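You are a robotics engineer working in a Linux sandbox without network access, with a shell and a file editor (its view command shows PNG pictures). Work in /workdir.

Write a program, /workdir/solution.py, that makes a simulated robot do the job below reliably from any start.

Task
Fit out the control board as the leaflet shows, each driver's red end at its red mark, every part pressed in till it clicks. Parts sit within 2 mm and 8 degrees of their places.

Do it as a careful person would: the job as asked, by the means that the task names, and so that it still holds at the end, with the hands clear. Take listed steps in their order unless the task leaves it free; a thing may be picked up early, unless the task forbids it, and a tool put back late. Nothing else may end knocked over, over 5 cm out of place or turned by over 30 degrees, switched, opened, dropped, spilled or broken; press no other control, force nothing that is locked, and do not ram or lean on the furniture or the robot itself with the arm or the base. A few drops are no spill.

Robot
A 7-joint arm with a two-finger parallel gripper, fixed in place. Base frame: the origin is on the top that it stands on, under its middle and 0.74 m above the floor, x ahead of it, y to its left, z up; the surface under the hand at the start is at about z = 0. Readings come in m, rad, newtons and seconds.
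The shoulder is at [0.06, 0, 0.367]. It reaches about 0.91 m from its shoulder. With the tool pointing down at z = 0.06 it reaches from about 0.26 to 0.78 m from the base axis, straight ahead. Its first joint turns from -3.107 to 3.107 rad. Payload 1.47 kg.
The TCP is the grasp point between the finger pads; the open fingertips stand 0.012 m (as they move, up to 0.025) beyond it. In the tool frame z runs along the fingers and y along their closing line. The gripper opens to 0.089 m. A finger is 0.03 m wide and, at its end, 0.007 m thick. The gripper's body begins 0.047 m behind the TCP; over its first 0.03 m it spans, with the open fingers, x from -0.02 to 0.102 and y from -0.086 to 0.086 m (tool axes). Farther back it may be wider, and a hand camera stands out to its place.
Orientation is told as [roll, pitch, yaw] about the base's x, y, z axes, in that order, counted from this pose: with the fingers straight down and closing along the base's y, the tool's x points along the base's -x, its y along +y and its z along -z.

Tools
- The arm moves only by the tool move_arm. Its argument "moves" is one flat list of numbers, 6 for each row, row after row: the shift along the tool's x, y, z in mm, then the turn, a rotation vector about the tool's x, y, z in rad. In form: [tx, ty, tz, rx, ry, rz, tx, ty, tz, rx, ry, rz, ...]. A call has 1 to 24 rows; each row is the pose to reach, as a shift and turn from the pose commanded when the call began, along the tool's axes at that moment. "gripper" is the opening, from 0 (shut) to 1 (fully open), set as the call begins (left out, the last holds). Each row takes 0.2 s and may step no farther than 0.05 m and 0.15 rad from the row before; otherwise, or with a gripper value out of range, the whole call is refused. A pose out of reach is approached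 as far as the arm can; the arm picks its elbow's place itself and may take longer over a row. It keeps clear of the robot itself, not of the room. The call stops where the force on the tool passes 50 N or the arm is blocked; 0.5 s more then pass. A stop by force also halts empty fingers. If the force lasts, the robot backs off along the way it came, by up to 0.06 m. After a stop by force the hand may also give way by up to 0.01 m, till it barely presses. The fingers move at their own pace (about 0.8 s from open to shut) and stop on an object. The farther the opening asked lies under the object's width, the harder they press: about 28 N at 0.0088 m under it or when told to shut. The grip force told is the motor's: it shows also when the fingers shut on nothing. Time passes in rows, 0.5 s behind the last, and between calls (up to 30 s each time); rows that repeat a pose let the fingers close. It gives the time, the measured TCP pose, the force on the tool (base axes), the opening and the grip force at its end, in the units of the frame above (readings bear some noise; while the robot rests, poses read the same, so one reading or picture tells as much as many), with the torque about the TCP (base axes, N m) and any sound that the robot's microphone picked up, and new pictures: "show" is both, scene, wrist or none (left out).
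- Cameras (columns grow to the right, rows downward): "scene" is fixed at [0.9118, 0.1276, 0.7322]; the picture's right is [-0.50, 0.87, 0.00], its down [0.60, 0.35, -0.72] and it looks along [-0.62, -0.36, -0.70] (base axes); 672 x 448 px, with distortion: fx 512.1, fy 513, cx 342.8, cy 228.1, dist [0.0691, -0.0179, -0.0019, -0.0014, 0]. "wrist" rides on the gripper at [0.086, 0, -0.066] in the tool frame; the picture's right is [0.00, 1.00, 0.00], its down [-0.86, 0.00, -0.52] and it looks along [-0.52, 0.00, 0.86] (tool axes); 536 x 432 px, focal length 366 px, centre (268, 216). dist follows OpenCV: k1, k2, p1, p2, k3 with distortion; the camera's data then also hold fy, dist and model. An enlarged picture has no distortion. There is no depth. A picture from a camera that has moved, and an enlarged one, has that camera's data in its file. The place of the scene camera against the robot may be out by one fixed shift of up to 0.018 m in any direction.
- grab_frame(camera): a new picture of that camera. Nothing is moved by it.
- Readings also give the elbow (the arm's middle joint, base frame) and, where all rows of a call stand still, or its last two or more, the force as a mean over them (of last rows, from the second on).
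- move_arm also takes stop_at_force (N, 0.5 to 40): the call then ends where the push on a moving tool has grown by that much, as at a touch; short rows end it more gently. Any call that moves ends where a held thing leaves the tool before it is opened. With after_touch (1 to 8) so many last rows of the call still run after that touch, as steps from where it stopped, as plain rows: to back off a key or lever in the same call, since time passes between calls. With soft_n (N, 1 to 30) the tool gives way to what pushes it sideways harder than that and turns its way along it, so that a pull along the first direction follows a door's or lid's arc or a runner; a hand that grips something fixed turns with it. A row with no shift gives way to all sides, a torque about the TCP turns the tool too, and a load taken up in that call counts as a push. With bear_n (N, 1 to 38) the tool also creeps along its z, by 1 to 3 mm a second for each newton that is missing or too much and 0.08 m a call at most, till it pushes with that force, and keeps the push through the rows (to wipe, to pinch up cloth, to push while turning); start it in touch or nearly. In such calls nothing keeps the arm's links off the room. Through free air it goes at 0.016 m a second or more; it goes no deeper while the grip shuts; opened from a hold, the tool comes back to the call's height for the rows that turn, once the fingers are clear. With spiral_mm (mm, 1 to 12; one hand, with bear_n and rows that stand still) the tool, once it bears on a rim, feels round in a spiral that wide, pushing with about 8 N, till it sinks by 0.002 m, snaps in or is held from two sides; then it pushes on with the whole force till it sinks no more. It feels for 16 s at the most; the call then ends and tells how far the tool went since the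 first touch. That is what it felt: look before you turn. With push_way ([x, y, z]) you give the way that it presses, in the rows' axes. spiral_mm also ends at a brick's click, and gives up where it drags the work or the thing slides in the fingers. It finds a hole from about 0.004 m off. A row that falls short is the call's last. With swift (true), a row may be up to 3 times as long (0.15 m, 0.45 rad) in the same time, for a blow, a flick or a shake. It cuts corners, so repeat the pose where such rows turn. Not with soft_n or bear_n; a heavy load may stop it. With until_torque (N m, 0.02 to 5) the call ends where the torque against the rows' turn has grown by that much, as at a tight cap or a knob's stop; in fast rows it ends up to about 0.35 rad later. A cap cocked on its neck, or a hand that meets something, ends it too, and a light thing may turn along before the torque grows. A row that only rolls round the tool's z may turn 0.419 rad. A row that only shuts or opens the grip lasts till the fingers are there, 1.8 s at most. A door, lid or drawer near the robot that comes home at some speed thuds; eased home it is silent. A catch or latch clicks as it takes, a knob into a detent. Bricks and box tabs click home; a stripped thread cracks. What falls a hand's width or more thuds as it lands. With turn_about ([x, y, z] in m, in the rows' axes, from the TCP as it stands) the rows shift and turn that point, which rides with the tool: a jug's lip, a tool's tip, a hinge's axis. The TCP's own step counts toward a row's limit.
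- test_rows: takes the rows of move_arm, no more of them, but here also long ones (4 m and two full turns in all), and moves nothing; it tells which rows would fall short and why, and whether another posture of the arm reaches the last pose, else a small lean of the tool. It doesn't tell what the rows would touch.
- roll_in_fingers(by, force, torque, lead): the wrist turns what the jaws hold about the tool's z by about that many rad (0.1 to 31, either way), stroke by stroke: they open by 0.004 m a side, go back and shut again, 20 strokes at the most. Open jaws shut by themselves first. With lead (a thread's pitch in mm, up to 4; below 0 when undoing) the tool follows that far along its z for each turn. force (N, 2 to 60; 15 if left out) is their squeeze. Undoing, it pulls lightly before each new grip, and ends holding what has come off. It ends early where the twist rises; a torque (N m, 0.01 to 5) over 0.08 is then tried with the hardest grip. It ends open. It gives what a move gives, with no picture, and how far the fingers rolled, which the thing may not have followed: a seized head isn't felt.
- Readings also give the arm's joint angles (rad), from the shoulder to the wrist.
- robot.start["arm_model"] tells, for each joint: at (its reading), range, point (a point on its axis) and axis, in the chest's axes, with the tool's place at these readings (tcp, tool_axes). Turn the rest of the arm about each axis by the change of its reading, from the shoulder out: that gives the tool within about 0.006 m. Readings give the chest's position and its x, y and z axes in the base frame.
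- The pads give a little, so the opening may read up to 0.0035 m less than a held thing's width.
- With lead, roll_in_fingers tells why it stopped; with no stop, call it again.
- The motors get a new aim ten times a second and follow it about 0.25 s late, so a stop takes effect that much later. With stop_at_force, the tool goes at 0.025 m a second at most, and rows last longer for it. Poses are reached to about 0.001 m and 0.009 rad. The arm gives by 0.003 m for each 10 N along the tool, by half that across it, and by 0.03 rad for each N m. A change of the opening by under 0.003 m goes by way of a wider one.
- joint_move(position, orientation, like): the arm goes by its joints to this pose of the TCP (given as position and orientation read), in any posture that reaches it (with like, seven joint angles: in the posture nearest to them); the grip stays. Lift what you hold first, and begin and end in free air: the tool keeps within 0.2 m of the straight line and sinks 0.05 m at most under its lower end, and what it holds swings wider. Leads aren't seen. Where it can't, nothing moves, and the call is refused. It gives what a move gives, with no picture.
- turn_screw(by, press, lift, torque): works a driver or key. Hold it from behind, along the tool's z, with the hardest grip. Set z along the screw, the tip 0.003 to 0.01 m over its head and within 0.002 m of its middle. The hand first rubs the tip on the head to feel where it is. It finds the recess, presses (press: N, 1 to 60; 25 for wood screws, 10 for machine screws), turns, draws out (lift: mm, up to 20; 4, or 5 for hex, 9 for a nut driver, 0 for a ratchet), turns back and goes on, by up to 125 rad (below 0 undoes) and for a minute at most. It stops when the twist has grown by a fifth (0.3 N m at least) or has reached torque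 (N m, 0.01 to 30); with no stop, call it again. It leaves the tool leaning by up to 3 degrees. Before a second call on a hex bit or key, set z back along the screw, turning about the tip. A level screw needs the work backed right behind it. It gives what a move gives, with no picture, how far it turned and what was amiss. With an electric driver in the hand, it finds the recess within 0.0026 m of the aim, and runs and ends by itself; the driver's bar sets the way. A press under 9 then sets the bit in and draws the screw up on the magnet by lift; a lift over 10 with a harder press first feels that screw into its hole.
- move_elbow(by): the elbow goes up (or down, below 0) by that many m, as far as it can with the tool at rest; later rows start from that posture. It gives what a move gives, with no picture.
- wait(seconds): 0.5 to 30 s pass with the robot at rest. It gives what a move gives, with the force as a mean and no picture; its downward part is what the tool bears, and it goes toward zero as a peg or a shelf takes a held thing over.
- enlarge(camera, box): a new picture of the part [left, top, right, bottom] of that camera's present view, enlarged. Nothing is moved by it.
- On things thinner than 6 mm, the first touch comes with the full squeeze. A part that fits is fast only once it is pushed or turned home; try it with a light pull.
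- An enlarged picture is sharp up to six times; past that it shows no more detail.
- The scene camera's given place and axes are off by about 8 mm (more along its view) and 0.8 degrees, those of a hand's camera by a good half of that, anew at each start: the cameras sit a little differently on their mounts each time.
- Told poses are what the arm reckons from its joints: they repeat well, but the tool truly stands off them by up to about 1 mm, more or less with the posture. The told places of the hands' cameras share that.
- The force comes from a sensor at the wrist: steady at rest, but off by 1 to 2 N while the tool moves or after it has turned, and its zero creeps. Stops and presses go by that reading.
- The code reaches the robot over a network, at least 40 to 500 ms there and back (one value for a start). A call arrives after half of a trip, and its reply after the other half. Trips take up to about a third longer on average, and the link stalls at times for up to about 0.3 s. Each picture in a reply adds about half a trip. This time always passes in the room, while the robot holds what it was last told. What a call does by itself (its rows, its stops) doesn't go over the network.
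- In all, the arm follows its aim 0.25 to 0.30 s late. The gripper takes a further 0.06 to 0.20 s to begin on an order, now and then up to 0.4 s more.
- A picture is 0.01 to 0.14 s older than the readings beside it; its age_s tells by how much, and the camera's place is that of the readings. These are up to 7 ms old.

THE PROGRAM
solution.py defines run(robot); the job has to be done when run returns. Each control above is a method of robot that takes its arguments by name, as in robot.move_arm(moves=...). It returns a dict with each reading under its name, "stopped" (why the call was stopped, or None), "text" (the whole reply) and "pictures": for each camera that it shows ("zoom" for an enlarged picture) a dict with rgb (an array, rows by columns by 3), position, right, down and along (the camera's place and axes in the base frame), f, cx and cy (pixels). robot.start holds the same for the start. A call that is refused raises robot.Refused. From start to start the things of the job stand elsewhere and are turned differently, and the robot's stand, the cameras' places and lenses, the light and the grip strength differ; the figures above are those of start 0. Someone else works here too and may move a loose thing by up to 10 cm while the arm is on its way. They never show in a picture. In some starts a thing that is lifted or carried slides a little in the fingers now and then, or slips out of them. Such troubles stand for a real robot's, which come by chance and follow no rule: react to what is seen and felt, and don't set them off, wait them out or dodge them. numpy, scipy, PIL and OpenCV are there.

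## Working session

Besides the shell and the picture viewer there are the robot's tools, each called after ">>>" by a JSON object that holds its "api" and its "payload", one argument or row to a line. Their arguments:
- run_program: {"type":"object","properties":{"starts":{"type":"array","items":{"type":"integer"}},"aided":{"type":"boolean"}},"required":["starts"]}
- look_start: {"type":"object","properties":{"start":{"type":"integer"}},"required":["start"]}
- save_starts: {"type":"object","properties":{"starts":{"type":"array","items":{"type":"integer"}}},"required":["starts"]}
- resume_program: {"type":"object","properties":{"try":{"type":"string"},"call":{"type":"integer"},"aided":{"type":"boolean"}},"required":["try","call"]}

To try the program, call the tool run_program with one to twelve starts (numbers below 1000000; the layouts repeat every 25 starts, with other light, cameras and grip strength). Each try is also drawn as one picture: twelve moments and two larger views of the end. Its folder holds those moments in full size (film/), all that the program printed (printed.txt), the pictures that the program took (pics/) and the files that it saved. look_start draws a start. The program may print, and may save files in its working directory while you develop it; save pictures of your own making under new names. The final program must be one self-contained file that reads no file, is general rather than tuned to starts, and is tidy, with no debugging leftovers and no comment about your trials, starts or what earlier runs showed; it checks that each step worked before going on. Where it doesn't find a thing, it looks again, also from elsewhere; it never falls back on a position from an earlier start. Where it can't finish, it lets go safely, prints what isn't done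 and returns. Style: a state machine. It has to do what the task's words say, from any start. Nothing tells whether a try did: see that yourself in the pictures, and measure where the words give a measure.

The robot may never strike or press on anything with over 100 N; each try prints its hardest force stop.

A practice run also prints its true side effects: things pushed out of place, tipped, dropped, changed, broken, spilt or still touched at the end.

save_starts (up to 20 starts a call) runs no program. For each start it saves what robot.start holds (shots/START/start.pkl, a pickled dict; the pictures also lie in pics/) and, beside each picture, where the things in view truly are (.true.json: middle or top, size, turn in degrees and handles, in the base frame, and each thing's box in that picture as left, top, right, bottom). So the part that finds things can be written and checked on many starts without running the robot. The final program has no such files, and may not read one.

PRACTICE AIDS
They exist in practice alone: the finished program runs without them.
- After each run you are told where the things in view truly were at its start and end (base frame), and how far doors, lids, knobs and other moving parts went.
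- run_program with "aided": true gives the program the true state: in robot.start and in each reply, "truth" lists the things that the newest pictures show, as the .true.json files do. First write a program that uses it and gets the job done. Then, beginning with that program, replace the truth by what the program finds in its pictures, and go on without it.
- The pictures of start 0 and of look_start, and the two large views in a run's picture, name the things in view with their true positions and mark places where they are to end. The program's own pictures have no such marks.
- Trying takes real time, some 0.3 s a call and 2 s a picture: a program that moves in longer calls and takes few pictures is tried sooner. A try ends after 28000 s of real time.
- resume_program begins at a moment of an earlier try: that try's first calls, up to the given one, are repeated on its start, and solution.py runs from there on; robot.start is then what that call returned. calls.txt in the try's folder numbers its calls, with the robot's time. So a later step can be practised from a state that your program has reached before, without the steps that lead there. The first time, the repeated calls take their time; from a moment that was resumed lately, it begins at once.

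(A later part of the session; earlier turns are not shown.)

```bash
cd /workdir && cat src/70_plan.py src/50_world.py
```

```text
# ----------------------------------------------------------------------------
# Planning: how to hold a part, and where to set it down for a new hold.
# ----------------------------------------------------------------------------

SPARE = 7.0               # the fingers open this much wider than a part
LIFT, STANDOFF = 15.0, 35.0   # a part is raised by the first, then taken away by the second
REGRASP = 2.0             # the cost of setting a part down on the way


class Grasps:
    """Many ways to hold a kind of part: the tool's poses in the part's frame, the openings, the costs.
    Grasps with the same orientation share a stance."""

    DEPTHS, SIDEWAYS = (0.35, 0.5, 0.62, 0.72, 0.8, 0.87, 1.05), (0, -5, 5, -9, 9, -13, 13)

    def __init__(self, kind):
        body, angles, rows = kind.solid.with_berth(0), np.arange(-24, 24) * 7.5 * DEG, []
        shares = np.linspace(-0.96, 0.96, 25)
        for (index, axis, cost), sign, k in itertools.product(kind.handles, (1, -1), range(len(angles))):
            half, closing, side = body.half[index], sign * np.eye(3)[axis], np.eye(3)[1 - axis]
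            along = math.sin(angles[k]) * side - math.cos(angles[k]) * EZ
            R, width = np.column_stack([np.cross(closing, along), closing, along]), 2 * half[axis]
            x, _, z = (((shares[:, None, None] * side + shares[:, None] * EZ) * half).reshape(-1, 3) @ R).T
            for share, sideways in itertools.product(self.DEPTHS, self.SIDEWAYS):
                depth = (2 * share - 1) * (np.abs(along) @ half)
                pinched = x[(np.abs(x - sideways) < 15) & (z < depth) & (z > depth - 36)]
                area = 4 * half[1 - axis] * half[2] * len(pinched) / len(x)
                if area > 18:
                    T = pose(R, body.middle[index] + R @ (sideways, 0, depth - fingertip(width)))
                    rows.append((T, width, cost + 40 / area + 0.04 * abs(pinched.mean() - sideways),
                                 4 * k + 2 * axis + (sign > 0)))
        self.poses, self.width, self.cost, self.stance = map(np.array, zip(*rows))
        fits = self.room(np.eye(4), body, np.ones(len(rows), bool), wider=2.4) > 1.0
        self.poses, self.width, self.cost, self.stance = (x[fits] for x in (self.poses, self.width, self.cost, self.stance))
        self.slack = np.zeros(len(self.poses))   # how far each may cut into the berths

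    def plus(self, grasp, width):
        """These grasps and, as the last, the one in which a part is being held."""
        more = copy.copy(self)
        more.poses = np.concatenate([self.poses, grasp[None]])
        more.width, more.cost = np.append(self.width, width), np.append(self.cost, 0)
        more.stance, more.slack = np.append(self.stance, self.stance.max() + 1), np.append(self.slack, 0.6)
        return more

    def room(self, T, obstacles, among, wider=0.0, sweep=0.0):
        """The room round the hand in each grasp of a part at T."""
        room, obstacles = np.full(len(self.poses), -1.0), obstacles.near(T[:3, 3], 270)
        for width in np.unique(self.width[among]):
            chosen = among & (self.width == width)
            room[chosen] = hand(width + wider, sweep).solid.clearance(T @ self.poses[chosen], obstacles)
        return room

    def crowding(self, T, obstacles, among):
        """What each grasp of a part at T costs for its slant and for want of room."""
        slant = np.arccos(np.clip(-self.poses[:, :3, 2] @ T[2, :3], -1, 1))
        room = self.room(T, obstacles, among & (slant < 76 * DEG), sweep=SPARE) + self.slack
        return np.where(room > 0, 0.8 * (1 - room / 3) ** 2 + 0.5 * slant ** 2, np.inf)


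@functools.lru_cache(maxsize=None)
def grasps_of(kind):
    return Grasps(kind)


class Place:
    """A pose that a part may have, and what each grasp costs there. A goal ends the plan.
    A part that is let go in a tipped pose falls back into its rest."""

    def __init__(self, T, costs, toll=0.0, goal=False, checked=True):
        self.T, self.costs, self.toll, self.goal, self.checked, self.rest = T, costs, toll, goal, checked, None


class Approach:
    """The way of the tool to a part: from far, by near, to the grasp."""

    def __init__(self, part_pose, grasp, up, away, joints):
        self.part_pose, self.grasp, self.up, self.away, self.joints = part_pose, grasp, up, away, joints

    def path(self, part_pose=None):
        tool = (self.part_pose if part_pose is None else part_pose) @ self.grasp
        return shifted(tool, LIFT * self.up + STANDOFF * self.away), shifted(tool, LIFT * self.up), tool


class Carry:
    """One carry of a part: the width at which it is held, the approaches for taking and for leaving it
    (None if it is just to be laid down), and whether it ends in the socket."""

    def __init__(self, width, taking, leaving, final):
        self.width, self.taking, self.leaving, self.final = width, taking, leaving, final


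class Planner:
    def __init__(self, world):
        self.world, self.failures = world, []   # poses of the tool in which something went wrong

    def plan(self, part, socket, regrasp=REGRASP, width=None):
        """The next carry of a part toward its socket, or with no socket to a free spot; None if there is none.
        A part that is in the hand comes with the width at which it is held."""
        world, kind = self.world, part.kind
        grasps, obstacles = grasps_of(kind), world.obstacles(part)
        if width:
            grasps = grasps.plus(inverse(part.grip), width)
            start = Place(None, np.r_[np.full(len(grasps.cost) - 1, np.inf), 0])
        else:
            start = Place(part.T, self.rate(grasps, part.T, obstacles))
        places = [self.seat(grasps, T, obstacles) for T in world.seats(socket)] if socket else []
        direct = min(((start.costs + grasps.cost + p.costs).min() for p in places), default=np.inf)
        for widen in (0, 1, 2)[int(direct > start.costs.min() + regrasp + 2):1 + 2 * np.isfinite(start.costs).any()]:
            if widen == 1:
                places += self.stations(part, grasps, obstacles, regrasp, goal=not socket)
            if widen == 2:
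                places += self.tipped(part.kind, grasps, places, obstacles)
            while chain := self.cheapest(grasps, start, places):
                approaches = self.checked(kind, grasps, chain, obstacles)
                if approaches:
                    return Carry(grasps.width[chain[0][1]], *approaches[:2], bool(socket) and len(chain) == 2)
        return None

    def covering(self, socket, part):
        """Another thing that lies in the way into a socket, if there is one."""
        way = np.array([shifted(self.world.seats(socket)[0], z * EZ) for z in (socket.kind.foot, LIFT, 2 * LIFT, 0)])
        return next((other for other in self.world.loose + self.world.strays if other is not part
                     and socket.kind.solid.clearance(way, other.kind.solid.at(other.T)).min() < 0), None)

    def neighbours(self, part, socket):
        """Other loose parts close to this one or to its socket, the nearest first."""
        places = [part.middle] + ([self.world.seats(socket)[0][:3, 3]] if socket else [])
        distances = {other: np.linalg.norm(other.middle - places, axis=1).min() for other in self.world.loose}
        return sorted((other for other in distances if other is not part and distances[other] < 45), key=distances.get)

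    def checked(self, kind, grasps, chain, obstacles):
        """The approaches along a chain. If one is wanting, the costs are put right and None is given."""
        approaches = []
        for place, g in chain:
            if not place.checked:
                place.costs, place.checked = self.rate(grasps, place.T, obstacles), True
                return None
            in_hand = place.T is None
            approaches.append(None if in_hand else self.approach(kind.solid, place.T, grasps.poses[g], grasps.width[g], obstacles))
            if not in_hand and approaches[-1] is None:
                alike = np.linalg.norm(grasps.poses[:, :3, 3] - grasps.poses[g, :3, 3], axis=1) < 12
                place.costs[alike & (grasps.stance == grasps.stance[g])] = np.inf
                return None
        return approaches

    @staticmethod
    def cheapest(grasps, start, places):
        """The cheapest chain of up to four carries from the start to a goal, as (place, grasp) for each
        taking and leaving; None if there is none."""
        if not places:
            return None
        tolls, goals = np.array([p.toll for p in places]), np.array([p.goal for p in places])
        leaving, taking = np.float32([p.costs for p in places]), np.float32([(p.rest or p).costs for p in places])
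        levels = [np.where(goals, tolls, np.inf)]   # the cost from each place on, with so many carries left
        for _ in range(3):
            holding = grasps.cost + (leaving + levels[-1][:, None]).min(0)
            levels.append(tolls + np.where(goals, 0, (taking + holding).min(1)))
        chain, here = [], start
        while not here.goal:
            total = leaving + levels.pop()[:, None] + here.costs + grasps.cost
            k, g = np.unravel_index(total.argmin(), total.shape)
            if not np.isfinite(total[k, g]):
                return None
            chain += [(here, g), (places[k], g)]
            here = places[k].rest or places[k]
        return chain

    def rate(self, grasps, T, obstacles, among=True):
        costs = grasps.crowding(T, obstacles, among)
        for tool in self.failures:
            if np.linalg.norm(tool[:3, 3] - T[:3, 3]) < 60:
                likeness_of_turn = np.einsum("nij,ij->n", grasps.poses[:, :3, :3], T[:3, :3].T @ tool[:3, :3])
                costs += 1.2 * (likeness_of_turn > 1 + 2 * math.cos(20 * DEG))
        return self.with_reach(grasps, [T], costs, obstacles)[0]

    def with_reach(self, grasps, poses, costs, obstacles):
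        """The costs of the grasps at each of the poses, with the awkwardness of the arm added."""
        order = np.argsort(costs)[:np.isfinite(costs).sum()]
        stances, first = np.unique(grasps.stance[order], return_index=True)
        awkward = np.full((len(poses), grasps.stance.max() + 1), np.inf)
        if len(stances):
            tools = np.concatenate([T @ grasps.poses[order[first]] for T in poses])
            awkward[:, stances] = self.world.postures(tools, obstacles)[1].reshape(len(poses), -1)
        return costs + awkward[:, grasps.stance]

    def seat(self, grasps, T, obstacles):
        """The socket as a goal. Upright grasps are liked, and those that leave the camera a view of it."""
        lean = np.arccos(np.clip(-grasps.poses[:, 2, 2], -1, 1))
        rays = unit((T @ grasps.poses @ CAMERA)[:, :3, 3] - T[:3, 3])
        sightlines = T[:3, 3] + 4 * EZ + np.array([18, 28, 38])[:, None, None] * rays
        hidden = obstacles.near(T[:3, 3], 60).distances(sightlines).min((0, 2)) < 0
        costs = self.rate(grasps, T, obstacles, lean < 50 * DEG) + 2 * (lean / (20 * DEG)) ** 2 + 0.5 * hidden
        return Place(T, costs, goal=True)

    def stations(self, part, grasps, obstacles, toll, goal):
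        """Where the part could be set down: on free spots of the table, or flat over a rack's corner."""
        spots, places = self.free_spots(part), []
        groups = [([flat_pose(*spot[:2], yaw) @ rest for spot in spots for yaw in np.arange(8) * math.pi / 4],
                   TABLE, 0.1 / steady) for rest, steady in part.kind.rests if steady > 7 * DEG]
        if self.world.racks and not goal:
            corners = [rack.T @ flat_pose(x * RACK.shape.high[0], y * RACK.shape.high[1], math.atan2(y, x), RACK_TOP)
                       for rack in self.world.racks for x in (-1, 1) for y in (-1, 1)]
            support = Solid.joined([TABLE, RACK.solid.at(self.world.racks[0].T)])
            groups += [([T @ perch for T in corners], support, 0.2) for perch in part.kind.perches]
        for poses, support, risk in groups:
            rough = self.with_reach(grasps, poses, grasps.crowding(poses[0], support, True) + 0.1, obstacles)
            places += [Place(T, costs, toll + risk, goal, False) for T, costs in zip(poses, rough)]
        others = self.world.obstacles(part, *self.world.racks)
        return [p for p in places if np.isfinite(p.costs).any() and others.distances(p.T[:3, 3] + 30 * EZ).min() > 25]

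    def tipped(self, kind, grasps, stations, obstacles):
        """More stations: those on the table, with the part tipped no farther than it falls back from."""
        places = []
        for (rest, steady), axis in itertools.product(kind.rests, (EX, -EX, EY, -EY)):
            level = [p for p in stations if p.toll and np.allclose(p.T[2], rest[2])]
            if level and steady > 15 * DEG and abs(rest[2, :3] @ axis) < 0.3:
                tip = pose(turn(axis * min(0.62 * steady, 20 * DEG)))
                poses = [shifted(p.T @ tip, -EZ * kind.lowest(p.T @ tip)) for p in level]
                rough = self.with_reach(grasps, poses, grasps.crowding(poses[0], TABLE, True) + 0.1, obstacles)
                for station, T, costs in zip(level, poses, rough):
                    places.append(Place(T, costs, station.toll + 0.3, station.goal, False))
                    places[-1].rest = station
        return places

    def openness(self, spots, part):
        """How well spots on the table suit a part: by the room round them, and by being within easy reach."""
        world = self.world
        room = Solid.joined([t.kind.solid.at(t.T) for t in world.things(part)]).distances(spots + 10 * EZ).min(-1)
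        radius = np.linalg.norm((spots - world.arm.kinematics.points[0])[..., :2], axis=-1)
        return np.minimum(room, 110) - 0.4 * np.maximum(np.abs(radius - 460) - 60, 0) - world.outside(spots, 60)

    def free_spots(self, part):
        """Two open spots on the table, well apart."""
        board, ((x0, y0), (x1, y1)) = self.world.board, WORK_AREA
        spots = apply(board.T, [(x, y, 0) for x in range(x0, x1, 15) for y in range(y0, y1, 15)])
        merit = self.openness(spots, part) - 0.03 * np.linalg.norm(spots - board.middle, axis=1)
        first = spots[merit.argmax()]
        return first, spots[np.where(np.linalg.norm(spots - first, axis=1) > 170, merit, -np.inf).argmax()]

    def approach(self, load, T, grasp, width, obstacles, up=EZ):
        """A free way to and from a grasp, for the hand and its load: straight from above, or else along the fingers."""
        world, tool, empty = self.world, T @ grasp, hand(width, SPARE).solid
        laden = Solid.joined([empty, load.at(inverse(grasp))])
        (joints,), (awkward,) = world.postures(tool[None], obstacles)
        rising = np.array([shifted(tool, share * LIFT * up) for share in (0.25, 0.5, 0.75)])
        if not np.isfinite(awkward) or empty.clearance(rising, obstacles).min() <= 0:
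            return None
        for away in (EZ, -tool[:3, 2], unit(-tool[:3, 2] * [1, 1, 0.3])):
            leaving = np.array([shifted(tool, LIFT * up + share * STANDOFF * away) for share in np.linspace(0, 1, 6)])
            postures, awkward = world.arm.kinematics.inverse(leaving, near=joints)
            room = laden.clearance(leaving, obstacles, 8.0)
            if np.isfinite(awkward).all() and room.min() > 0 and room[-1] > 6 and world.arm_clearance(postures, obstacles).min() > 3:
                return Approach(T, grasp, up, away, postures[-1])
        return None

    def grounded(self, part):
        """A part's pose, raised to the table or the board if it was seen to be below that."""
        floor = PCB_TOP if over(self.world.board, part.middle, -8) and part.middle[2] > PCB_TOP else 0
        return shifted(part.T, EZ * max(floor - part.kind.lowest(part.T), 0))

    def pinches(self, kind, T, choices, obstacles):
        """Rough pinches of a part at T, for choices of (yaw, lean, pitch, sideways, depth): the tool's poses, the
        widths, the costs and the room. Small bites cost more, and so do tapering ones and those in which the pads
        do not bear on faces, or not opposite each other."""
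        middle, R = apply(T, kind.shape.middle), Rotation.from_euler("ZXY", choices[:, :3]).as_matrix() @ FINGERS_DOWN
        x, y, z = np.moveaxis(np.float32((apply(T, kind.skin) - middle) @ R), 2, 0)
        askew = 1 - np.abs(R[:, :, 1] @ T[:3, :3]).max(1)
        sideways, tips = np.float32(choices[:, 3]), np.float32(choices[:, 4] + z.min(1))
        inside = np.minimum(15 - np.abs(x - sideways[:, None]), tips[:, None] - z)
        ends, core = (np.array([np.where(inside > rim, y, 99).min(1), np.where(inside > rim, y, -99).max(1)])
                      for rim in (-0.7, 1.0))
        bearing = np.float32((inside > -0.7) & (np.abs(y - ends[..., None]) < 1.0))
        skew = np.hypot(*(np.subtract(*(bearing * c).sum(2) / np.maximum(bearing.sum(2), 1)) for c in (x, z)))
        widths, taper = np.maximum(ends[1] - ends[0], 1).round(), np.abs(ends - core).sum(0)
        costs = (10 / np.sqrt(1 + (inside > 0).sum(1)) + 0.6 * taper + 4 * skew / widths + 5 * askew
                 + 9 * (widths < 4) + 0.5 * choices[:, 2] ** 2 + 4 * choices[:, 1] ** 2)
        places = np.c_[sideways, ends.mean(0), tips - [fingertip(width) for width in widths]]
        poses, room = np.array([pose(a, middle + a @ b) for a, b in zip(R, places)]), np.full(len(R), -99.0)
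        for width in np.unique(widths[costs < 6]):
            chosen = (widths == width) & (costs < 6)
            room[chosen] = hand(width, SPARE).solid.clearance(poses[chosen], obstacles)
        for tool in self.failures:
            costs += 1.2 * (np.linalg.norm((poses - tool)[:, :3] * [40, 40, 40, 1], axis=(1, 2)) < 20)
        return poses, widths, costs + np.maximum(1.5 - room, 0) * np.where(room > 0, 0.5, 1.5), room

    def pluck(self, part):
        """A carry that only gets a part out of a tight place, pinched at whatever stands out; None if there is none.
        The pinch is found by trying many at random, and then ever closer round the best."""
        world, random, found = self.world, np.random.default_rng(len(self.failures)), []
        T, obstacles = self.grounded(part), world.obstacles(part)
        nearby = obstacles.near(part.middle, 270)
        choices = random.uniform((0, -0.3, -0.8, -22, 2), (2 * math.pi, 0.3, 1.1, 22, 20), (16000, 5))
        for spread in (1.0, 0.7, 0.5, 0.35, 0.25, 0.15, 0):
            batches = (self.pinches(part.kind, T, batch, nearby) for batch in np.array_split(choices, 32))
            poses, widths, costs, room = (np.concatenate(x) for x in zip(*batches))
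            good = np.argsort(costs)[:800]
            costs = costs[good] + 0.3 * world.postures(poses[good], obstacles)[1]
            found.append((poses[good], widths[good], costs, room[good]))
            best = choices[good[np.argsort(costs)[:150]]].repeat(16, 0)
            choices = best + spread * random.normal(size=best.shape) * (0.15, 0.06, 0.12, 2.5, 2.0)
        poses, widths, costs, room = (np.concatenate(x) for x in zip(*found))
        costs[room < -0.3], load = np.inf, part.kind.solid.with_berth(-2)
        for _ in range(40):
            k = costs.argmin()
            if costs[k] > 7:
                break
            for up in (EZ, -poses[k, :3, 2]):
                if taking := self.approach(load, T, inverse(T) @ poses[k], widths[k], obstacles, up):
                    return Carry(widths[k], taking, None, False)
            costs[np.linalg.norm((poses - poses[k])[:, :3, :3], axis=(1, 2)) < 0.25] = np.inf
        return None

    def strokes(self, part):
        """Pushes that take a part toward open ground, the best first: (direction, length, gain)."""
        others, body = self.world.obstacles(part), part.kind.solid.with_berth(0)
        lengths, found = np.arange(0, 131, 10.0), []
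        for angle in np.arange(24) * 15 * DEG:
            way = turn(EZ * angle) @ EX
            room = body.clearance(np.array([shifted(part.T, 2 * EZ + s * way) for s in lengths]), others)
            free = np.minimum.accumulate(room) > min(room[0], 1.0) - 0.4
            merit = self.openness(part.middle * [1, 1, 0] + lengths[:, None] * way, part)
            gain = np.where(free & (lengths > 15), merit - merit[0] - 0.05 * lengths, -np.inf)
            if np.isfinite(gain).any():
                found.append((way, lengths[gain.argmax()], gain.max()))
        return sorted(found, key=lambda stroke: -stroke[2])

    def rake(self, part):
        """A push of the shut fingers against a part that cannot be grasped where it lies: the tool's poses
        above the start, at the start and at the end, and the posture for the first. None if there is none."""
        world, shut = self.world, hand(0)
        others, every = (world.obstacles(*without).near(part.middle, 400) for without in ([part], []))
        corners = shut.shape.corners.reshape(-1, 3)
        foot = part.middle * [1, 1, 0] + EZ * (max(part.kind.lowest(part.T), 0) + 1.2)
        starts, costs = [], []   # for a push along x
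        for roll, pitch, side in itertools.product((0, -15, 15, -25, 25, -33, 33, -42, 42), (0, -12, 12, -25, 25), (-1, 1)):
            R = turn(EX * pitch * DEG) @ turn(EY * roll * DEG) @ turn(EZ * side * math.pi / 2) @ FINGERS_DOWN
            points = corners @ R.T
            low = points[points[:, 2] < points[:, 2].min() + 3]
            edge = np.array([low[:, 0].max(), (low[:, 1].min() + low[:, 1].max()) / 2, low[:, 2].min()])
            for aside, back in itertools.product((0, -5, 5, -10, 10), (9, 12, 15, 18, 22, 28, 36)):
                starts.append(pose(R, np.array([-back, aside, 0]) - edge))
                costs.append(abs(roll) / 40 + abs(pitch) / 12 + abs(aside) / (4 if pitch else 8) + back / 30)
        for way, length, _ in self.strokes(part):
            poses, cost = flat_pose(*foot[:2], heading(way), foot[2]) @ np.array(starts), np.array(costs)
            for tool in self.failures:
                cost[np.linalg.norm(poses[:, :3, 3] - tool[:3, 3], axis=1) < 8] = np.inf
            stroke = (length + 8) * way
            for shift in [z * EZ for z in (0, 10, 25, 50)] + [share * stroke for share in np.linspace(0.1, 1, 10)]:
                poses, cost = poses[np.isfinite(cost)], cost[np.isfinite(cost)]
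                obstacles = others if shift @ way > 0 else every
                cost[shut.solid.clearance(pose(position=shift) @ poses, obstacles) < 0.3] = np.inf
            best = np.argsort(cost)[:np.isfinite(cost).sum()]
            best = best[np.unique(poses[best, :3, :3].round(3), axis=0, return_index=True)[1]]
            if len(best):
                paths = np.stack([pose(position=shift) @ poses[best] for shift in (50 * EZ, 0 * EZ, stroke)], 1)
                joints, awkward = world.postures(paths.reshape(-1, 4, 4), others)
                total = cost[best] + awkward.reshape(-1, 3).max(1)
                if np.isfinite(total).any():
                    return paths[total.argmin()], joints[3 * total.argmin()]
        return None

# ----------------------------------------------------------------------------
# What is known of the bench, and moving through it.
# ----------------------------------------------------------------------------

TALL, LOW = 280.0, 42.0   # nothing on the bench is higher than the first, no loose thing higher than the second
SWEEPS = np.array([700, 700, 500, 500, 250, 250, 110])   # how far, at most, one rad of each joint moves the hand


class Thing:
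    def __init__(self, kind, T):
        self.kind, self.T = kind, T

    @property
    def middle(self):
        return apply(self.T, self.kind.shape.middle)


class World:
    def __init__(self, arm):
        self.arm, self.stand = arm, Thing(STAND, np.eye(4))
        self.board = self.leaflet = None
        self.racks, self.loose, self.strays = [], [], []
        self.seated = {}       # socket: part
        self.held = None       # a part; its grip is its pose in the tool's frame
        self.unknown = TALL    # below this height there may be things that have not been seen

    def things(self, *without):
        every = [self.stand, self.board, self.leaflet, *self.racks, *self.loose, *self.strays, *self.seated.values()]
        return [t for t in every if t is not None and t not in without]

    def obstacles(self, *without, floor=0.0):
        solids = [t.kind.solid.at(t.T) for t in self.things(*without)]
        solids.append(Solid.of([box("none", 4000, 4000, (-100, floor))], 0.3))
        if self.board:
            solids.append(FENCE.solid.at(self.board.T))
        return Solid.joined(solids)

    def outside(self, points, rim=0):
        """How far points lie outside of the work area; with a rim, outside of its inner part."""
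        local = apply(inverse(self.board.T), points)[..., :2]
        return np.linalg.norm(local - np.clip(local, *(WORK_AREA + [[rim], [-rim]])), axis=-1)

    def seats(self, socket):
        """The poses that a part may have in a socket."""
        return [self.board.T @ socket.seat @ flat_pose(0, 0, yaw) for yaw in (0, math.pi)[:1 + socket.kind.symmetric]]

    def hand(self):
        """The hand as it is now, with what it holds."""
        solids = [hand(round(self.arm.opening)).solid]
        return Solid.joined(solids + ([self.held.kind.solid.at(self.held.grip)] if self.held else []))

    def arm_clearance(self, joints, obstacles):
        middles, radii = self.arm.kinematics.balls(joints)
        return (obstacles.distances(middles).min(2) - radii).min(1)

    def postures(self, poses, obstacles):
        """Joint angles for the poses and how awkward they are; infinitely so where the arm has no room."""
        joints, awkward = self.arm.kinematics.inverse(poses)
        return joints, np.where(self.arm_clearance(joints, obstacles) > 5, awkward, np.inf)

    def room(self, joints, moving, obstacles):
        """The room that the arm and the hand have in each of the postures."""
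        poses = self.arm.kinematics.forward(joints)[0]
        return np.minimum(moving.clearance(poses, obstacles, 15.0), self.arm_clearance(joints, obstacles))

    def passable(self, start, end, moving, obstacles):
        """Whether there is room on the way from one posture to another; less will do near the ends."""
        joints = np.linspace(start, end, min(int(np.abs(end - start) @ SWEEPS / 12) + 3, 160))
        room, places = self.room(joints, moving, obstacles), self.arm.kinematics.forward(joints)[0][:, :3, 3]
        way = np.r_[0, np.linalg.norm(np.diff(places, axis=0), axis=1).cumsum()]
        return (room > np.minimum(12, np.minimum(room[0] + 0.1 * way, room[-1] + 0.1 * (way[-1] - way))) - 1).all()

    def aloft(self, joints):
        """This posture, and postures ever higher above it and nearer to the middle of the arm's reach."""
        kinematics, found = self.arm.kinematics, [joints]
        T = kinematics.forward(joints[None])[0][0]
        radial = (T[:3, 3] - kinematics.points[0]) * [1, 1, 0]
        inward = unit(radial) * np.clip(np.linalg.norm(radial), 330, 500) - radial
        upright, top = rotvec(aligning(T[:3, 2], -EZ)), max(380 - T[2, 3], 190)
        for rise, share, alike in ((40, 0, True), (90, 0, True), (90, 0.3, True), (top, 0.2, True), (180, 0.6, True),
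                                   (top, 1, True), (180, 0.6, False), (top, 1, False)):
            goal = nudged(T, np.r_[rise * EZ + share * inward, share * upright])
            (higher,), (awkward,) = kinematics.inverse(goal[None], near=found[-1] if alike else None)
            if np.isfinite(awkward):
                found.append(higher)
        return found

    def route(self, end):
        """The shortest free way to a posture, as a list of postures; None if there is none."""
        start, moving, obstacles = self.arm.joints, self.hand(), self.obstacles(floor=self.unknown)
        if self.passable(start, end, moving, obstacles):
            return [end]
        stops = [start, end]
        for joints in (start, end):
            rungs = np.array(self.aloft(joints))
            room = self.room(rungs, moving, obstacles)
            stops += list(rungs[1:][room[1:] > min(room[0], 8) - 1])
        lengths = np.abs(np.array(stops)[:, None] - stops) @ SWEEPS + 150
        free = functools.lru_cache(maxsize=None)(lambda a, b: self.passable(stops[a], stops[b], moving, obstacles))
        while (onward := dijkstra(lengths, indices=1, return_predecessors=True)[1])[0] >= 0:
            a, way = 0, []
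            while a != 1 and free(a, onward[a]):
                a = onward[a]
                way.append(stops[a])
            if a == 1:
                return way
            lengths[onward[a], a] = np.inf
        return None

    def travel(self, goal, joints):
        """Take the tool to a pose, in the given posture. Tells whether a way was found."""
        way = self.route(joints)
        return way is not None and all(self.swing(q, goal if q is way[-1] else None) for q in way)

    def swing(self, joints, goal=None, splits=2):
        arm = self.arm
        if arm.swing(arm.kinematics.forward(joints[None])[0][0] if goal is None else goal, joints):
            return True
        return splits > 0 and self.swing((arm.joints + joints) / 2, None, splits - 1) and self.swing(joints, goal, splits - 1)
```

```bash
cd /workdir && cat src/60_sight.py
```

```text
# ----------------------------------------------------------------------------
# Looking: finding the board, the leaflet, the racks and the parts.
# ----------------------------------------------------------------------------

# Colours that parts are spotted by, and the colours on the board that may pass for them.
FAMILIES, LOOKALIKES = ([[MATERIALS.index(m) for m in names.split()] for names in group] for group in (
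    ("blue", "gold yellow orange", "red", "green", "purple"), ("blue teal", "yellow red", "red", "green", "blue")))
PINCHED = (0.02, 0.05, 0.02)   # how far a held part may turn about the tool's axes
ANYHOW = Rotation.random(900, random_state=0).as_matrix()
CLOSE_VIEWS = [(170, 0, 0.0), (170, -15, 0.3), (170, 20, 0.5), (230, 0, 0.6), (230, -20, 0.8), (230, 31, 1.0),
               (230, 50, 1.2), (320, -20, 1.6), (320, 0, 1.6), (320, 45, 1.8)]   # distance, pitch in degrees, cost
WIDE_VIEWS = [(330, 15, 0.0), (330, 0, 0.2), (330, 31, 0.3), (400, -15, 0.8)]


def viewpoint(target, distance, pitch, azimuth):
    """The pose of the tool in which its camera looks straight at a point."""
    R = turn(EZ * azimuth) @ turn(EY * pitch * DEG) @ FINGERS_DOWN
    return pose(R, target - R @ apply(CAMERA, (0, 0, distance)))


def over(thing, point, margin=0.0):
    """Whether a point lies above or in a thing that stands level."""
    local, shape = apply(inverse(thing.T), point)[..., :2], thing.kind.shape
    return ((local > shape.low[:2] - margin) & (local < shape.high[:2] + margin)).all(-1)


def paint(mask, view, thing, boxes):
    for corners in apply(thing.T, thing.kind.shape.corners[boxes]):
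        if ((corners - view.eye) @ view.T[:3, 2]).min() > 20:
            cv2.fillConvexPoly(mask, cv2.convexHull(view.project(corners).round().astype(np.int32)), 1)


class Sight:
    def __init__(self, world):
        self.world, self.arm = world, world.arm
        self.lens = View(self.arm.robot.start["pictures"]["wrist"])
        self.correction, self.gains = np.eye(4), None   # of the camera's place and of its colours

    # Pictures

    def view_of(self, picture, *without):
        gains = TABLE_COLOUR * 255 / np.median(picture["rgb"], axis=(0, 1)) if self.gains is None else self.gains
        view = View(picture, self.correction, gains)
        self.arm.tool = view.tool   # the camera's place is told more steadily than the tool's
        view.hiding = self.world.things(*without) + [Thing(hand(round(self.arm.opening - 1.5)), view.tool)]
        held = self.world.held
        if held and held not in without:
            view.hiding.append(Thing(held.kind, view.tool @ held.grip))
        return view

    def snap(self):
        """A whole picture. Only the hand, the stand and the leaflet count as hiding things."""
        world = self.world
        small = [t for t in world.things() if t not in (world.stand, world.leaflet)]
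        return self.view_of(self.arm.robot.grab_frame(camera="wrist")["pictures"]["wrist"], *small)

    def zoom(self, point, size, *without):
        """An enlarged picture of what lies round a point, size mm across."""
        lens = self.lens
        lens.T = self.arm.tool @ CAMERA @ self.correction
        whole = np.array([lens.width, lens.height])
        extent = whole * np.clip(size * lens.scale_at(point) / lens.height, 1 / 6, 1)
        corner = np.clip(lens.project(point) - extent / 2, 0, whole - extent)
        reply = self.arm.robot.enlarge(camera="wrist", box=[round(x) for x in (*corner, *(corner + extent))])
        return self.view_of(reply["pictures"]["zoom"], *without)

    def close_up(self, part, T):
        return self.zoom(apply(T, part.kind.shape.middle), 2 * part.kind.shape.radius + 8, part)

    def refit(self, part, T, view=None, twist=0.02):
        """Fit a part closely, near a pose that it should have."""
        view = view or self.close_up(part, T)
        prior = stiffness(2.0, twist, view.tool[:3, :3])
        rough = fit_edges(part.kind.shape, T, [view], stiffness(1.0, twist, view.tool[:3, :3]), (2.0, 1.2))[0]
        return Match(part.kind, rough, view, prior, (0.8, 0.5, 0.35, 0.3), limit=900)

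    def measure_grip(self):
        """Find how the held part sits between the fingers, where it may have slid. Tells whether it was made out."""
        part = self.world.held
        view = self.close_up(part, self.arm.tool @ part.grip)
        match = self.refit(part, view.tool @ part.grip, view, PINCHED)
        for distance, enough in ((2.5, 0.8), (5.0, 0.7)):
            if match.support < enough:
                slides = [turn(EY * angle) @ (distance * EZ) for angle in np.arange(8) * math.pi / 4]
                slid = max((self.refit(part, view.tool @ shifted(part.grip, slide), view, PINCHED) for slide in slides),
                           key=lambda m: m.found)
                match = slid if slid.found > 1.15 * match.found and slid.support > match.support + 0.1 else match
        if match.support > 0.55:
            part.grip = inverse(view.tool) @ match.T
        return match.support > 0.55

    def board_from_here(self, socket):
        """The board's pose as the camera has it from where it is now."""
        board = self.world.board
        T, centre, prior = board.T, apply(board.T, socket.seat[:3, 3]), stiffness(1.5, 0.008)
        views = [self.zoom(centre, size, board) for size in (95, 42)]
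        T = fit_edges(BOARD.shape, T, views[:1], prior, (2.5, 1.5, 0.8), limit=1500)[0]
        T, _, support, _ = fit_edges(BOARD.shape, T, views, prior, (0.6, 0.4, 0.3), board.T, 3000)
        return T if support > 0.45 else board.T

    # Where to look from

    def rate_viewpoints(self, poses):
        """Postures for the poses, and what it costs to go there."""
        obstacles = self.world.obstacles(floor=self.world.unknown)
        joints, cost = self.world.postures(poses, obstacles)
        cost += 0.08 * np.abs(joints - self.arm.joints).sum(1)
        return joints, np.where(self.world.hand().clearance(poses, obstacles, 15.0) > 12, cost, np.inf)

    def look_at(self, point, views=CLOSE_VIEWS, azimuth=None, shun=(), without=()):
        """Point the camera at a point, from the wanted side or at least not from a shunned one."""
        options = list(itertools.product(views, np.arange(16) * math.pi / 8))
        poses = np.array([viewpoint(point, distance, pitch, a) for (distance, pitch, _), a in options])
        joints, cost = self.rate_viewpoints(poses)
        targets, hiders = point + 9 * np.array([EX, -EX, EY, -EY, -0.5 * EZ]), self.world.things(*without)
        for k in np.flatnonzero(np.isfinite(cost)):
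            eye, ((_, _, extra), a) = apply(poses[k], CAMERA[:3, 3]), options[k]
            cost[k] += extra + 4 * np.mean(first_hit(hiders, eye, targets - eye)[0] < 0.97)
            cost[k] += 0 if azimuth is None else 2 * abs(wrap(a - azimuth))
            cost[k] += sum(3 * max(1 - np.linalg.norm(unit(eye - point) - unit(other - point)) / 0.7, 0) for other in shun)
        return any(np.isfinite(cost[k]) and self.world.travel(poses[k], joints[k]) for k in np.argsort(cost)[:8])

    # The fixed things

    def find_board(self):
        start = self.arm.robot.start["pictures"]["scene"]
        scene = View(start, gains=TABLE_COLOUR.mean() * 255 / np.median(start["rgb"]))
        scene.hiding = [self.world.stand]
        yaws, axis = np.arange(0, 180, 5) * DEG, self.arm.kinematics.points[0] * [1, 1, 0]
        guesses = [T[:3, 3] for _, T in find_footprints(BOARD, [scene], axis, 700, yaws, 4.0)[:2]]
        ahead = heading(self.arm.tool[:3, 3] - axis)
        guesses += [axis + turn(EZ * (ahead + a)) @ (380 * EX) for a in (0, 0.7, -0.7)]
        for guess in guesses:
            if not self.look_at(guess, [(450, 31, 0), (450, 15, 0.3)]):
                continue
            view = self.snap()
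            score, T = find_footprints(BOARD, [view], guess, 360, yaws)[0]
            if score > 0.3:
                self.balance(view, T)
                view = self.zoom(T[:3, 3], 190)
                patch, prior = Patch(view, T[:3, 3], 125, 1.0), stiffness(4, (0.02, 0.02, 0.06))
                fits = [fit_edges(BOARD.shape, T @ pose(turn(EZ * a)), [view], prior, (5, 3, 2, 1)) for a in (0, math.pi)]
                T, _, support, _ = max(fits, key=lambda fit: patch.compare(BOARD.shape, fit[0], BOARD.colours)[0])
                if support > 0.4:
                    self.world.board = Thing(BOARD, flat_pose(*view.on_level(view.project(T[:3, 3]), 0)[:2], heading(T[:3, 0])))
                    return True
        return False

    def balance(self, view, board):
        """Set the colours by the bare table round the board."""
        points = np.array([(x, y, 0) for x in range(-200, 201, 8) for y in range(-160, 161, 8)
                           if abs(x) > 115 or abs(y) > 70], float)
        points = apply(board, points)
        colours = view.sample(view.project(points[view.sees(points)])[None], 1.5)[0] / view.gains
        brightness = colours.sum(1)
        tint = np.median(colours / brightness[:, None], axis=0)
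        self.gains = TABLE_COLOUR / (tint * np.percentile(brightness, 70))

    def find_leaflet(self):
        world, views = self.world, []
        board = world.board.T
        yaws = heading(board[:3, 0]) + np.arange(-40, 41, 2) * DEG
        for x in (0, -140, 140, -280, 280):
            if not self.look_at(apply(board, (x, 150, 0)), [(520, 20, 0), (520, 0, 0.2), (460, 31, 0.4)],
                                azimuth=heading(-board[:3, 1])):
                continue
            views.append(self.snap())
            score, T = find_footprints(LEAFLET, views, apply(board, (0, 180, 0)), 480, yaws, 4.0)[0]
            prior = stiffness((10, 10, 0.5), (0.003, 0.003, 0.05))
            T, weight, *_ = fit_edges(LEAFLET.shape, centred_leaflet(T @ LEAFLET_LEAN, views), views, prior, (10, 6, 4, 3))
            if score > 0.45 and np.linalg.inv(weight)[:2, :2].trace() < 9:
                world.leaflet, world.unknown = Thing(LEAFLET, T), LOW
                return True
        return False

    def calibrate(self):
        """Look at the board from all round, and work out where it is and how the camera sits."""
        board, sightings = self.world.board, []
        guess = board.T

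        def misfit(x):
            correction, T = nudged(np.eye(4), x[:6]), nudged(guess, x[6:])
            return np.concatenate([root @ difference(told @ correction @ seen, T) for told, seen, root in sightings]
                                  + [x[:3] / 4, x[3:6] / 0.012, [T[2, 3] / 0.5], T[2, :2] / 0.002])

        for distance, pitch, azimuth in ((250, 20, 0), (220, 0, 1.5), (220, -15, 0), (220, 0, -1.5), (220, 38, 3.14),
                                         (220, -10, 2.4)):
            if not self.look_at(board.middle, [(distance, pitch, 0), (distance + 60, 15, 1)],
                                heading(-guess[:3, 1]) + azimuth, without=[board]):
                continue
            view = self.zoom(board.middle, 170, board)
            T = Patch(view, board.middle, 160, 1.0).slide(BOARD.shape, board.T, BOARD.colours)[1]
            T, weight, support, _ = fit_edges(BOARD.shape, T, [view], stiffness(5, 0.02), (3, 2, 1.5, 1, 0.7, 0.5), limit=900)
            if support > 0.62:
                spread = np.linalg.inv(weight) + np.linalg.inv(stiffness(0.3, 0.001))
                sightings.append((view.told, inverse(view.T) @ T, np.linalg.cholesky(np.linalg.inv(spread)).T))
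                x = least_squares(misfit, np.zeros(12), x_scale=[1, 1, 1, 0.01, 0.01, 0.01] * 2, loss="soft_l1", f_scale=3).x
                self.correction, board.T = nudged(np.eye(4), x[:6]), nudged(guess, x[6:])
        return len(sightings) >= 3

    # The loose things

    def survey(self, distance, finished, first=None):
        """Look over the work area, always where most is still unseen, till all is seen or it is finished."""
        world = self.world
        (x0, y0), (x1, y1) = WORK_AREA
        cells, targets = (apply(world.board.T, [(x, y, 8) for x in np.arange(x0 + rim, x1 - rim + 1, step)
                                                for y in np.arange(y0 + rim, y1 - rim + 1, step)])
                          for rim, step in ((0, 25), (75, 100)))
        cells = cells[Solid.joined([t.kind.solid.at(t.T) for t in (world.stand, world.leaflet)]).distances(cells).min(1) > 0]
        poses = np.array([viewpoint(target, distance, pitch, a) for target in targets for pitch in (-10, 20, 45)
                          for a in (np.arange(6) + distance / 100) * math.pi / 3])
        joints, cost = self.rate_viewpoints(poses)
        poses, joints, cost = (x[np.isfinite(cost)] for x in (poses, joints, cost))
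        covers = np.array([self.coverage(T, cells) for T in poses])
        worth = np.ones(len(cells)) if first is None else 1 + 30 / (1 + (np.linalg.norm(cells - first, axis=1) / 100) ** 4)
        while not finished():
            gain = covers @ worth
            best = np.argmax(gain / (2 + cost + 0.1 * np.abs(joints - self.arm.joints).sum(1)))
            if gain[best] < 3:
                return
            if world.travel(poses[best], joints[best]):
                self.scan()
                worth[covers[best]] = 0
            covers[best] = False

    def coverage(self, tool, cells):
        """The cells that a picture from this pose shows well."""
        lens, world = self.lens, self.world
        lens.T, lens.hiding = tool @ CAMERA, [world.stand, world.leaflet, Thing(hand(round(self.arm.opening)), tool)]
        return lens.overlooks(cells, 25)

    def scan(self, focus=None):
        """Bring what is known of the things in view up to date. Those near the focus are looked at anew.
        Gives the parts that were recognised."""
        world, view = self.world, self.snap()
        self.update_racks(view)
        hsv = to_hsv(view.image(0.8))
        vivid = hsv[..., 1] * hsv[..., 2] > 0.06
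        colours = [vivid & (np.max([likeness(hsv, m) for m in family], axis=0) > 0.5) for family in FAMILIES]
        anew = []
        for part in list(world.loose):
            if view.overlooks(part.middle + 14 * np.array([EX, -EX, EY, -EY]), 3).all():
                if not self.still_there(view, hsv, part):
                    world.loose.remove(part)
                elif focus is not None and np.linalg.norm(part.middle - focus) < (70 if part.range > 260 else 12):
                    world.loose.remove(part)
                    anew.append(part)
        world.strays = [s for s in world.strays if not view.overlooks(s.middle[None], 25)[0]]
        found, tried = [], np.zeros(hsv.shape[:2], bool)
        while blob := self.next_blob(view, hsv, colours, tried):
            pixels, whole = blob
            tried[pixels[:, 1], pixels[:, 0]] = True
            (x, y), size, angle = cv2.minAreaRect(view.on_level(pixels, 12)[:, :2].astype(np.float32))
            ours = max(size) < 70 and world.outside(np.array([x, y, 0])) < 60
            shares = {m: likeness(hsv[pixels[:, 1], pixels[:, 0]], m).mean() for family in FAMILIES for m in family}
            kinds = [k for k in PART_KINDS if shares[k.colours[0]] > 0.25 or max(shares[c] for c in k.colours) > 0.5]
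            part = self.identify(view, pixels.mean(0), kinds) if ours and whole else None
            if part:
                world.loose = [p for p in world.loose if np.linalg.norm(p.middle - part.middle) > 9] + [part]
                found.append(part)
            elif whole or not ours:
                stray = Kind("stray", [box("none", *np.add(size, 2), (0, min(max(size) + 5, 32)))], spacing=100.0)
                stray.kinds = kinds if ours else []
                world.strays.append(Thing(stray, flat_pose(x, y, angle * DEG)))
        for old in anew:   # on ground of its own colour a part may not stand out
            if all(np.linalg.norm(old.middle - t.middle) > 14 for t in found + world.strays):
                if part := self.identify(view, view.project(old.middle), [old.kind]):
                    world.loose.append(part)
                    found.append(part)
        world.strays = [s for s in world.strays if all(np.linalg.norm(s.middle - p.middle) > 16 for p in world.loose)]
        return [p for p in found if p in world.loose]

    def still_there(self, view, hsv, part):
        """Whether a picture shows the part's colours where they should be, or else cannot show them."""
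        mask = np.zeros((view.height, view.width), np.uint8)
        paint(mask, view, part, np.s_[:])
        x, y = np.argwhere(mask)[:, ::-1].T
        rays = view.rays(np.c_[x, y])
        depth, material = first_hit([part], view.eye, rays)
        weight = np.where(COLOURED[material], 1.0, 0.3) * (np.isfinite(depth) & (material != MATERIALS.index("metal")))
        shown = weight * (first_hit(self.world.things(part), view.eye, rays)[0] > 0.97 * depth)
        return shown.sum() <= 0.4 * weight.sum() or np.average(likeness(hsv[y, x], material), weights=shown) > 0.18

    def next_blob(self, view, hsv, colours, tried):
        """The largest patch of a part's colour that no known thing accounts for: its pixels, and
        whether the picture shows all of it."""
        world, best, most = self.world, None, 22.0
        known, board = np.zeros((2, view.height, view.width), np.uint8)
        for part in world.loose + list(world.seated.values()):
            paint(known, view, part, np.s_[:])
        paint(board, view, world.board, [0])
        bare = (board > 0) & (likeness(hsv, MATERIALS.index("pcb")) > 0.3)
        if bare.sum() > 2000:   # a green plug is told from the bare board by being brighter
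            bare &= hsv[..., 2] < max(1.65 * np.median(hsv[bare][:, 2]), 0.32)
        margin = np.ones((2 * round(2 + 900 / max(view.eye[2], 100)) + 1,) * 2, np.uint8)
        for lookalikes, mask in zip(LOOKALIKES, colours):
            explained = known.copy()
            paint(explained, view, world.board, np.isin(BOARD.shape.material, lookalikes))
            explained = bare | (cv2.dilate(explained, margin) > 0)
            mask = cv2.morphologyEx((mask & ~explained & ~tried).astype(np.uint8), cv2.MORPH_CLOSE, np.ones((3, 3), np.uint8))
            count, labels, stats, centres = cv2.connectedComponentsWithStats(mask)
            points = view.on_level(centres, 12)
            for k in np.flatnonzero(stats[1:, 4] > 14) + 1:
                area = stats[k, 4] / view.scale_at(points[k]) ** 2
                if area > most and view.overlooks(points[k][None])[0]:
                    pixels = np.argwhere((labels == k) & ~tried)[:, ::-1]
                    if len(pixels) > 14:
                        best, most = (pixels, view.shows(pixels, 3).all()), area
        return best

    def identify(self, wide, pixel, kinds):
        """The part that shows at a pixel of a whole picture, if it is of one of the kinds."""
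        world = self.world
        if not kinds:
            return None
        raised = any(over(t, wide.on_level(pixel, 20), 3) for t in world.racks + [world.board])
        middles = {k: wide.on_level(pixel, 30 if k is STICK else 22 if raised else 9) for k in kinds}
        view = self.zoom(wide.on_level(pixel, 15), 58, *world.strays, *world.racks)
        matches = [recognise(k, view, middles[k], [turn(EZ * yaw) @ T[:3, :3] for T, _ in k.rests
                                                   for yaw in np.arange(24) * 15 * DEG]) for k in kinds]
        matches.sort(key=lambda m: -m.merit)
        best = self.settle(matches[0], view)
        if not best.sure and (best is matches[0] or best.support < 0.7):
            best = matches[0]
            for kind in [m.kind for m in matches]:
                if not best.sure:
                    best = max(best, recognise(kind, view, middles[kind], ANYHOW, 6), key=lambda m: m.merit)
            best = self.settle(best, view)
        fixed = Solid.joined([TABLE, BOARD.solid.at(world.board.T)]).with_berth(0)
        body = Solid.of(best.kind.shape.boxes[:1]).clearance(best.T[None], fixed)[0]
        if not best.good or body < -0.025 * np.linalg.norm(best.T[:3, 3] - view.eye):
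            return None
        part = Thing(best.kind, best.T)
        part.match, part.range = best, np.linalg.norm(part.middle - view.eye)
        return part

    def settle(self, match, view):
        """Set a match down on what bears it, if it lies as a part at rest does."""
        kind, racks, view, settled = match.kind, self.world.racks, copy.copy(view), []
        view.hiding = view.hiding + racks
        prior = stiffness((1.5, 1.5, 0.25), (0.004, 0.004, 0.1))
        for seen in [match.T @ twin for twin in kind.twins[:1 if match.sure else None]]:
            middle = apply(seen, kind.shape.middle)
            rest = max((T for T, _ in kind.rests), key=lambda T: T[2, :3] @ seen[2, :3])
            R = seen[:3, :3] @ aligning(rest[2, :3], seen[2, :3])
            T, ray = pose(R, middle - R @ kind.shape.middle), middle - view.eye
            levels = [] if any(over(rack, middle, -3) for rack in racks) or over(self.world.board, middle, -24) else [0.0]
            if any(over(rack, middle, 4) for rack in racks):
                levels += [RACK_TOP] + [RACK_TOP - kind.foot] * bool(rest[2, 2] > 0.99)
            doubt = 1 if match.sure else 2
            for drop in kind.lowest(T) - np.array(levels):
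                if abs(drop) < doubt * (3.5 + 0.025 * np.linalg.norm(ray)) and rest[2, :3] @ seen[2, :3] > math.cos(doubt * 9 * DEG):
                    rough = fit_edges(kind.outline, shifted(T, -drop * ray / ray[2]), [view], prior, (2.5, 1.2)[:2 * doubt - 2])[0]
                    settled.append(Match(kind, rough, view, prior, (0.8, 0.5, 0.35)))
        level = max(settled, key=lambda m: m.merit, default=match)
        if settled and not level.sure:
            beside = [shifted(level.T, turn(EZ * angle) @ EX) for angle in np.arange(6) * math.pi / 3]
            level = max([level] + [Match(kind, T, view, prior, (0.6, 0.5, 0.35)) for T in beside], key=lambda m: m.merit)
        return level if level.quality > match.quality - 0.05 and level.support > match.support - 0.12 else match

    def update_racks(self, view):
        world = self.world
        top = np.array([(x, y, RACK_TOP) for x in range(-72, 73, 8) for y in (-13, 13)], float)
        for rack in list(world.racks):
            points = apply(rack.T, top)
            points = points[view.overlooks(points, 3)]
            if len(points) > 12 and view.likeness(points[None], "grey").mean() < 0.3:
                world.racks.remove(rack)
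        centre = view.on_level(view.centre, RACK_TOP)
        reach = 3 * round(np.linalg.norm(centre - view.eye) * 0.36)
        for score, T in find_footprints(RACK, [view], centre, reach, np.arange(0, 180, 4) * DEG):
            same = [rack for rack in world.racks if over(rack, apply(T, top), 2).mean() > 0.2]
            if score < 0.36 or world.outside(T[:3, 3]) > 0 or over(world.board, apply(T, top), -5).any():
                continue
            if any(rack.score > score + 0.1 or rack.eye is view.T for rack in same):
                continue
            T, _, support, _ = fit_edges(RACK.shape, T, [view], stiffness((5, 5, 0.3), (0.002, 0.002, 0.05)), (7, 4, 2.5, 1.5))
            if support > 0.3:
                rack = Thing(RACK, T)
                rack.score, rack.eye = score, view.T
                world.racks = [r for r in world.racks if r not in same] + [rack]
```

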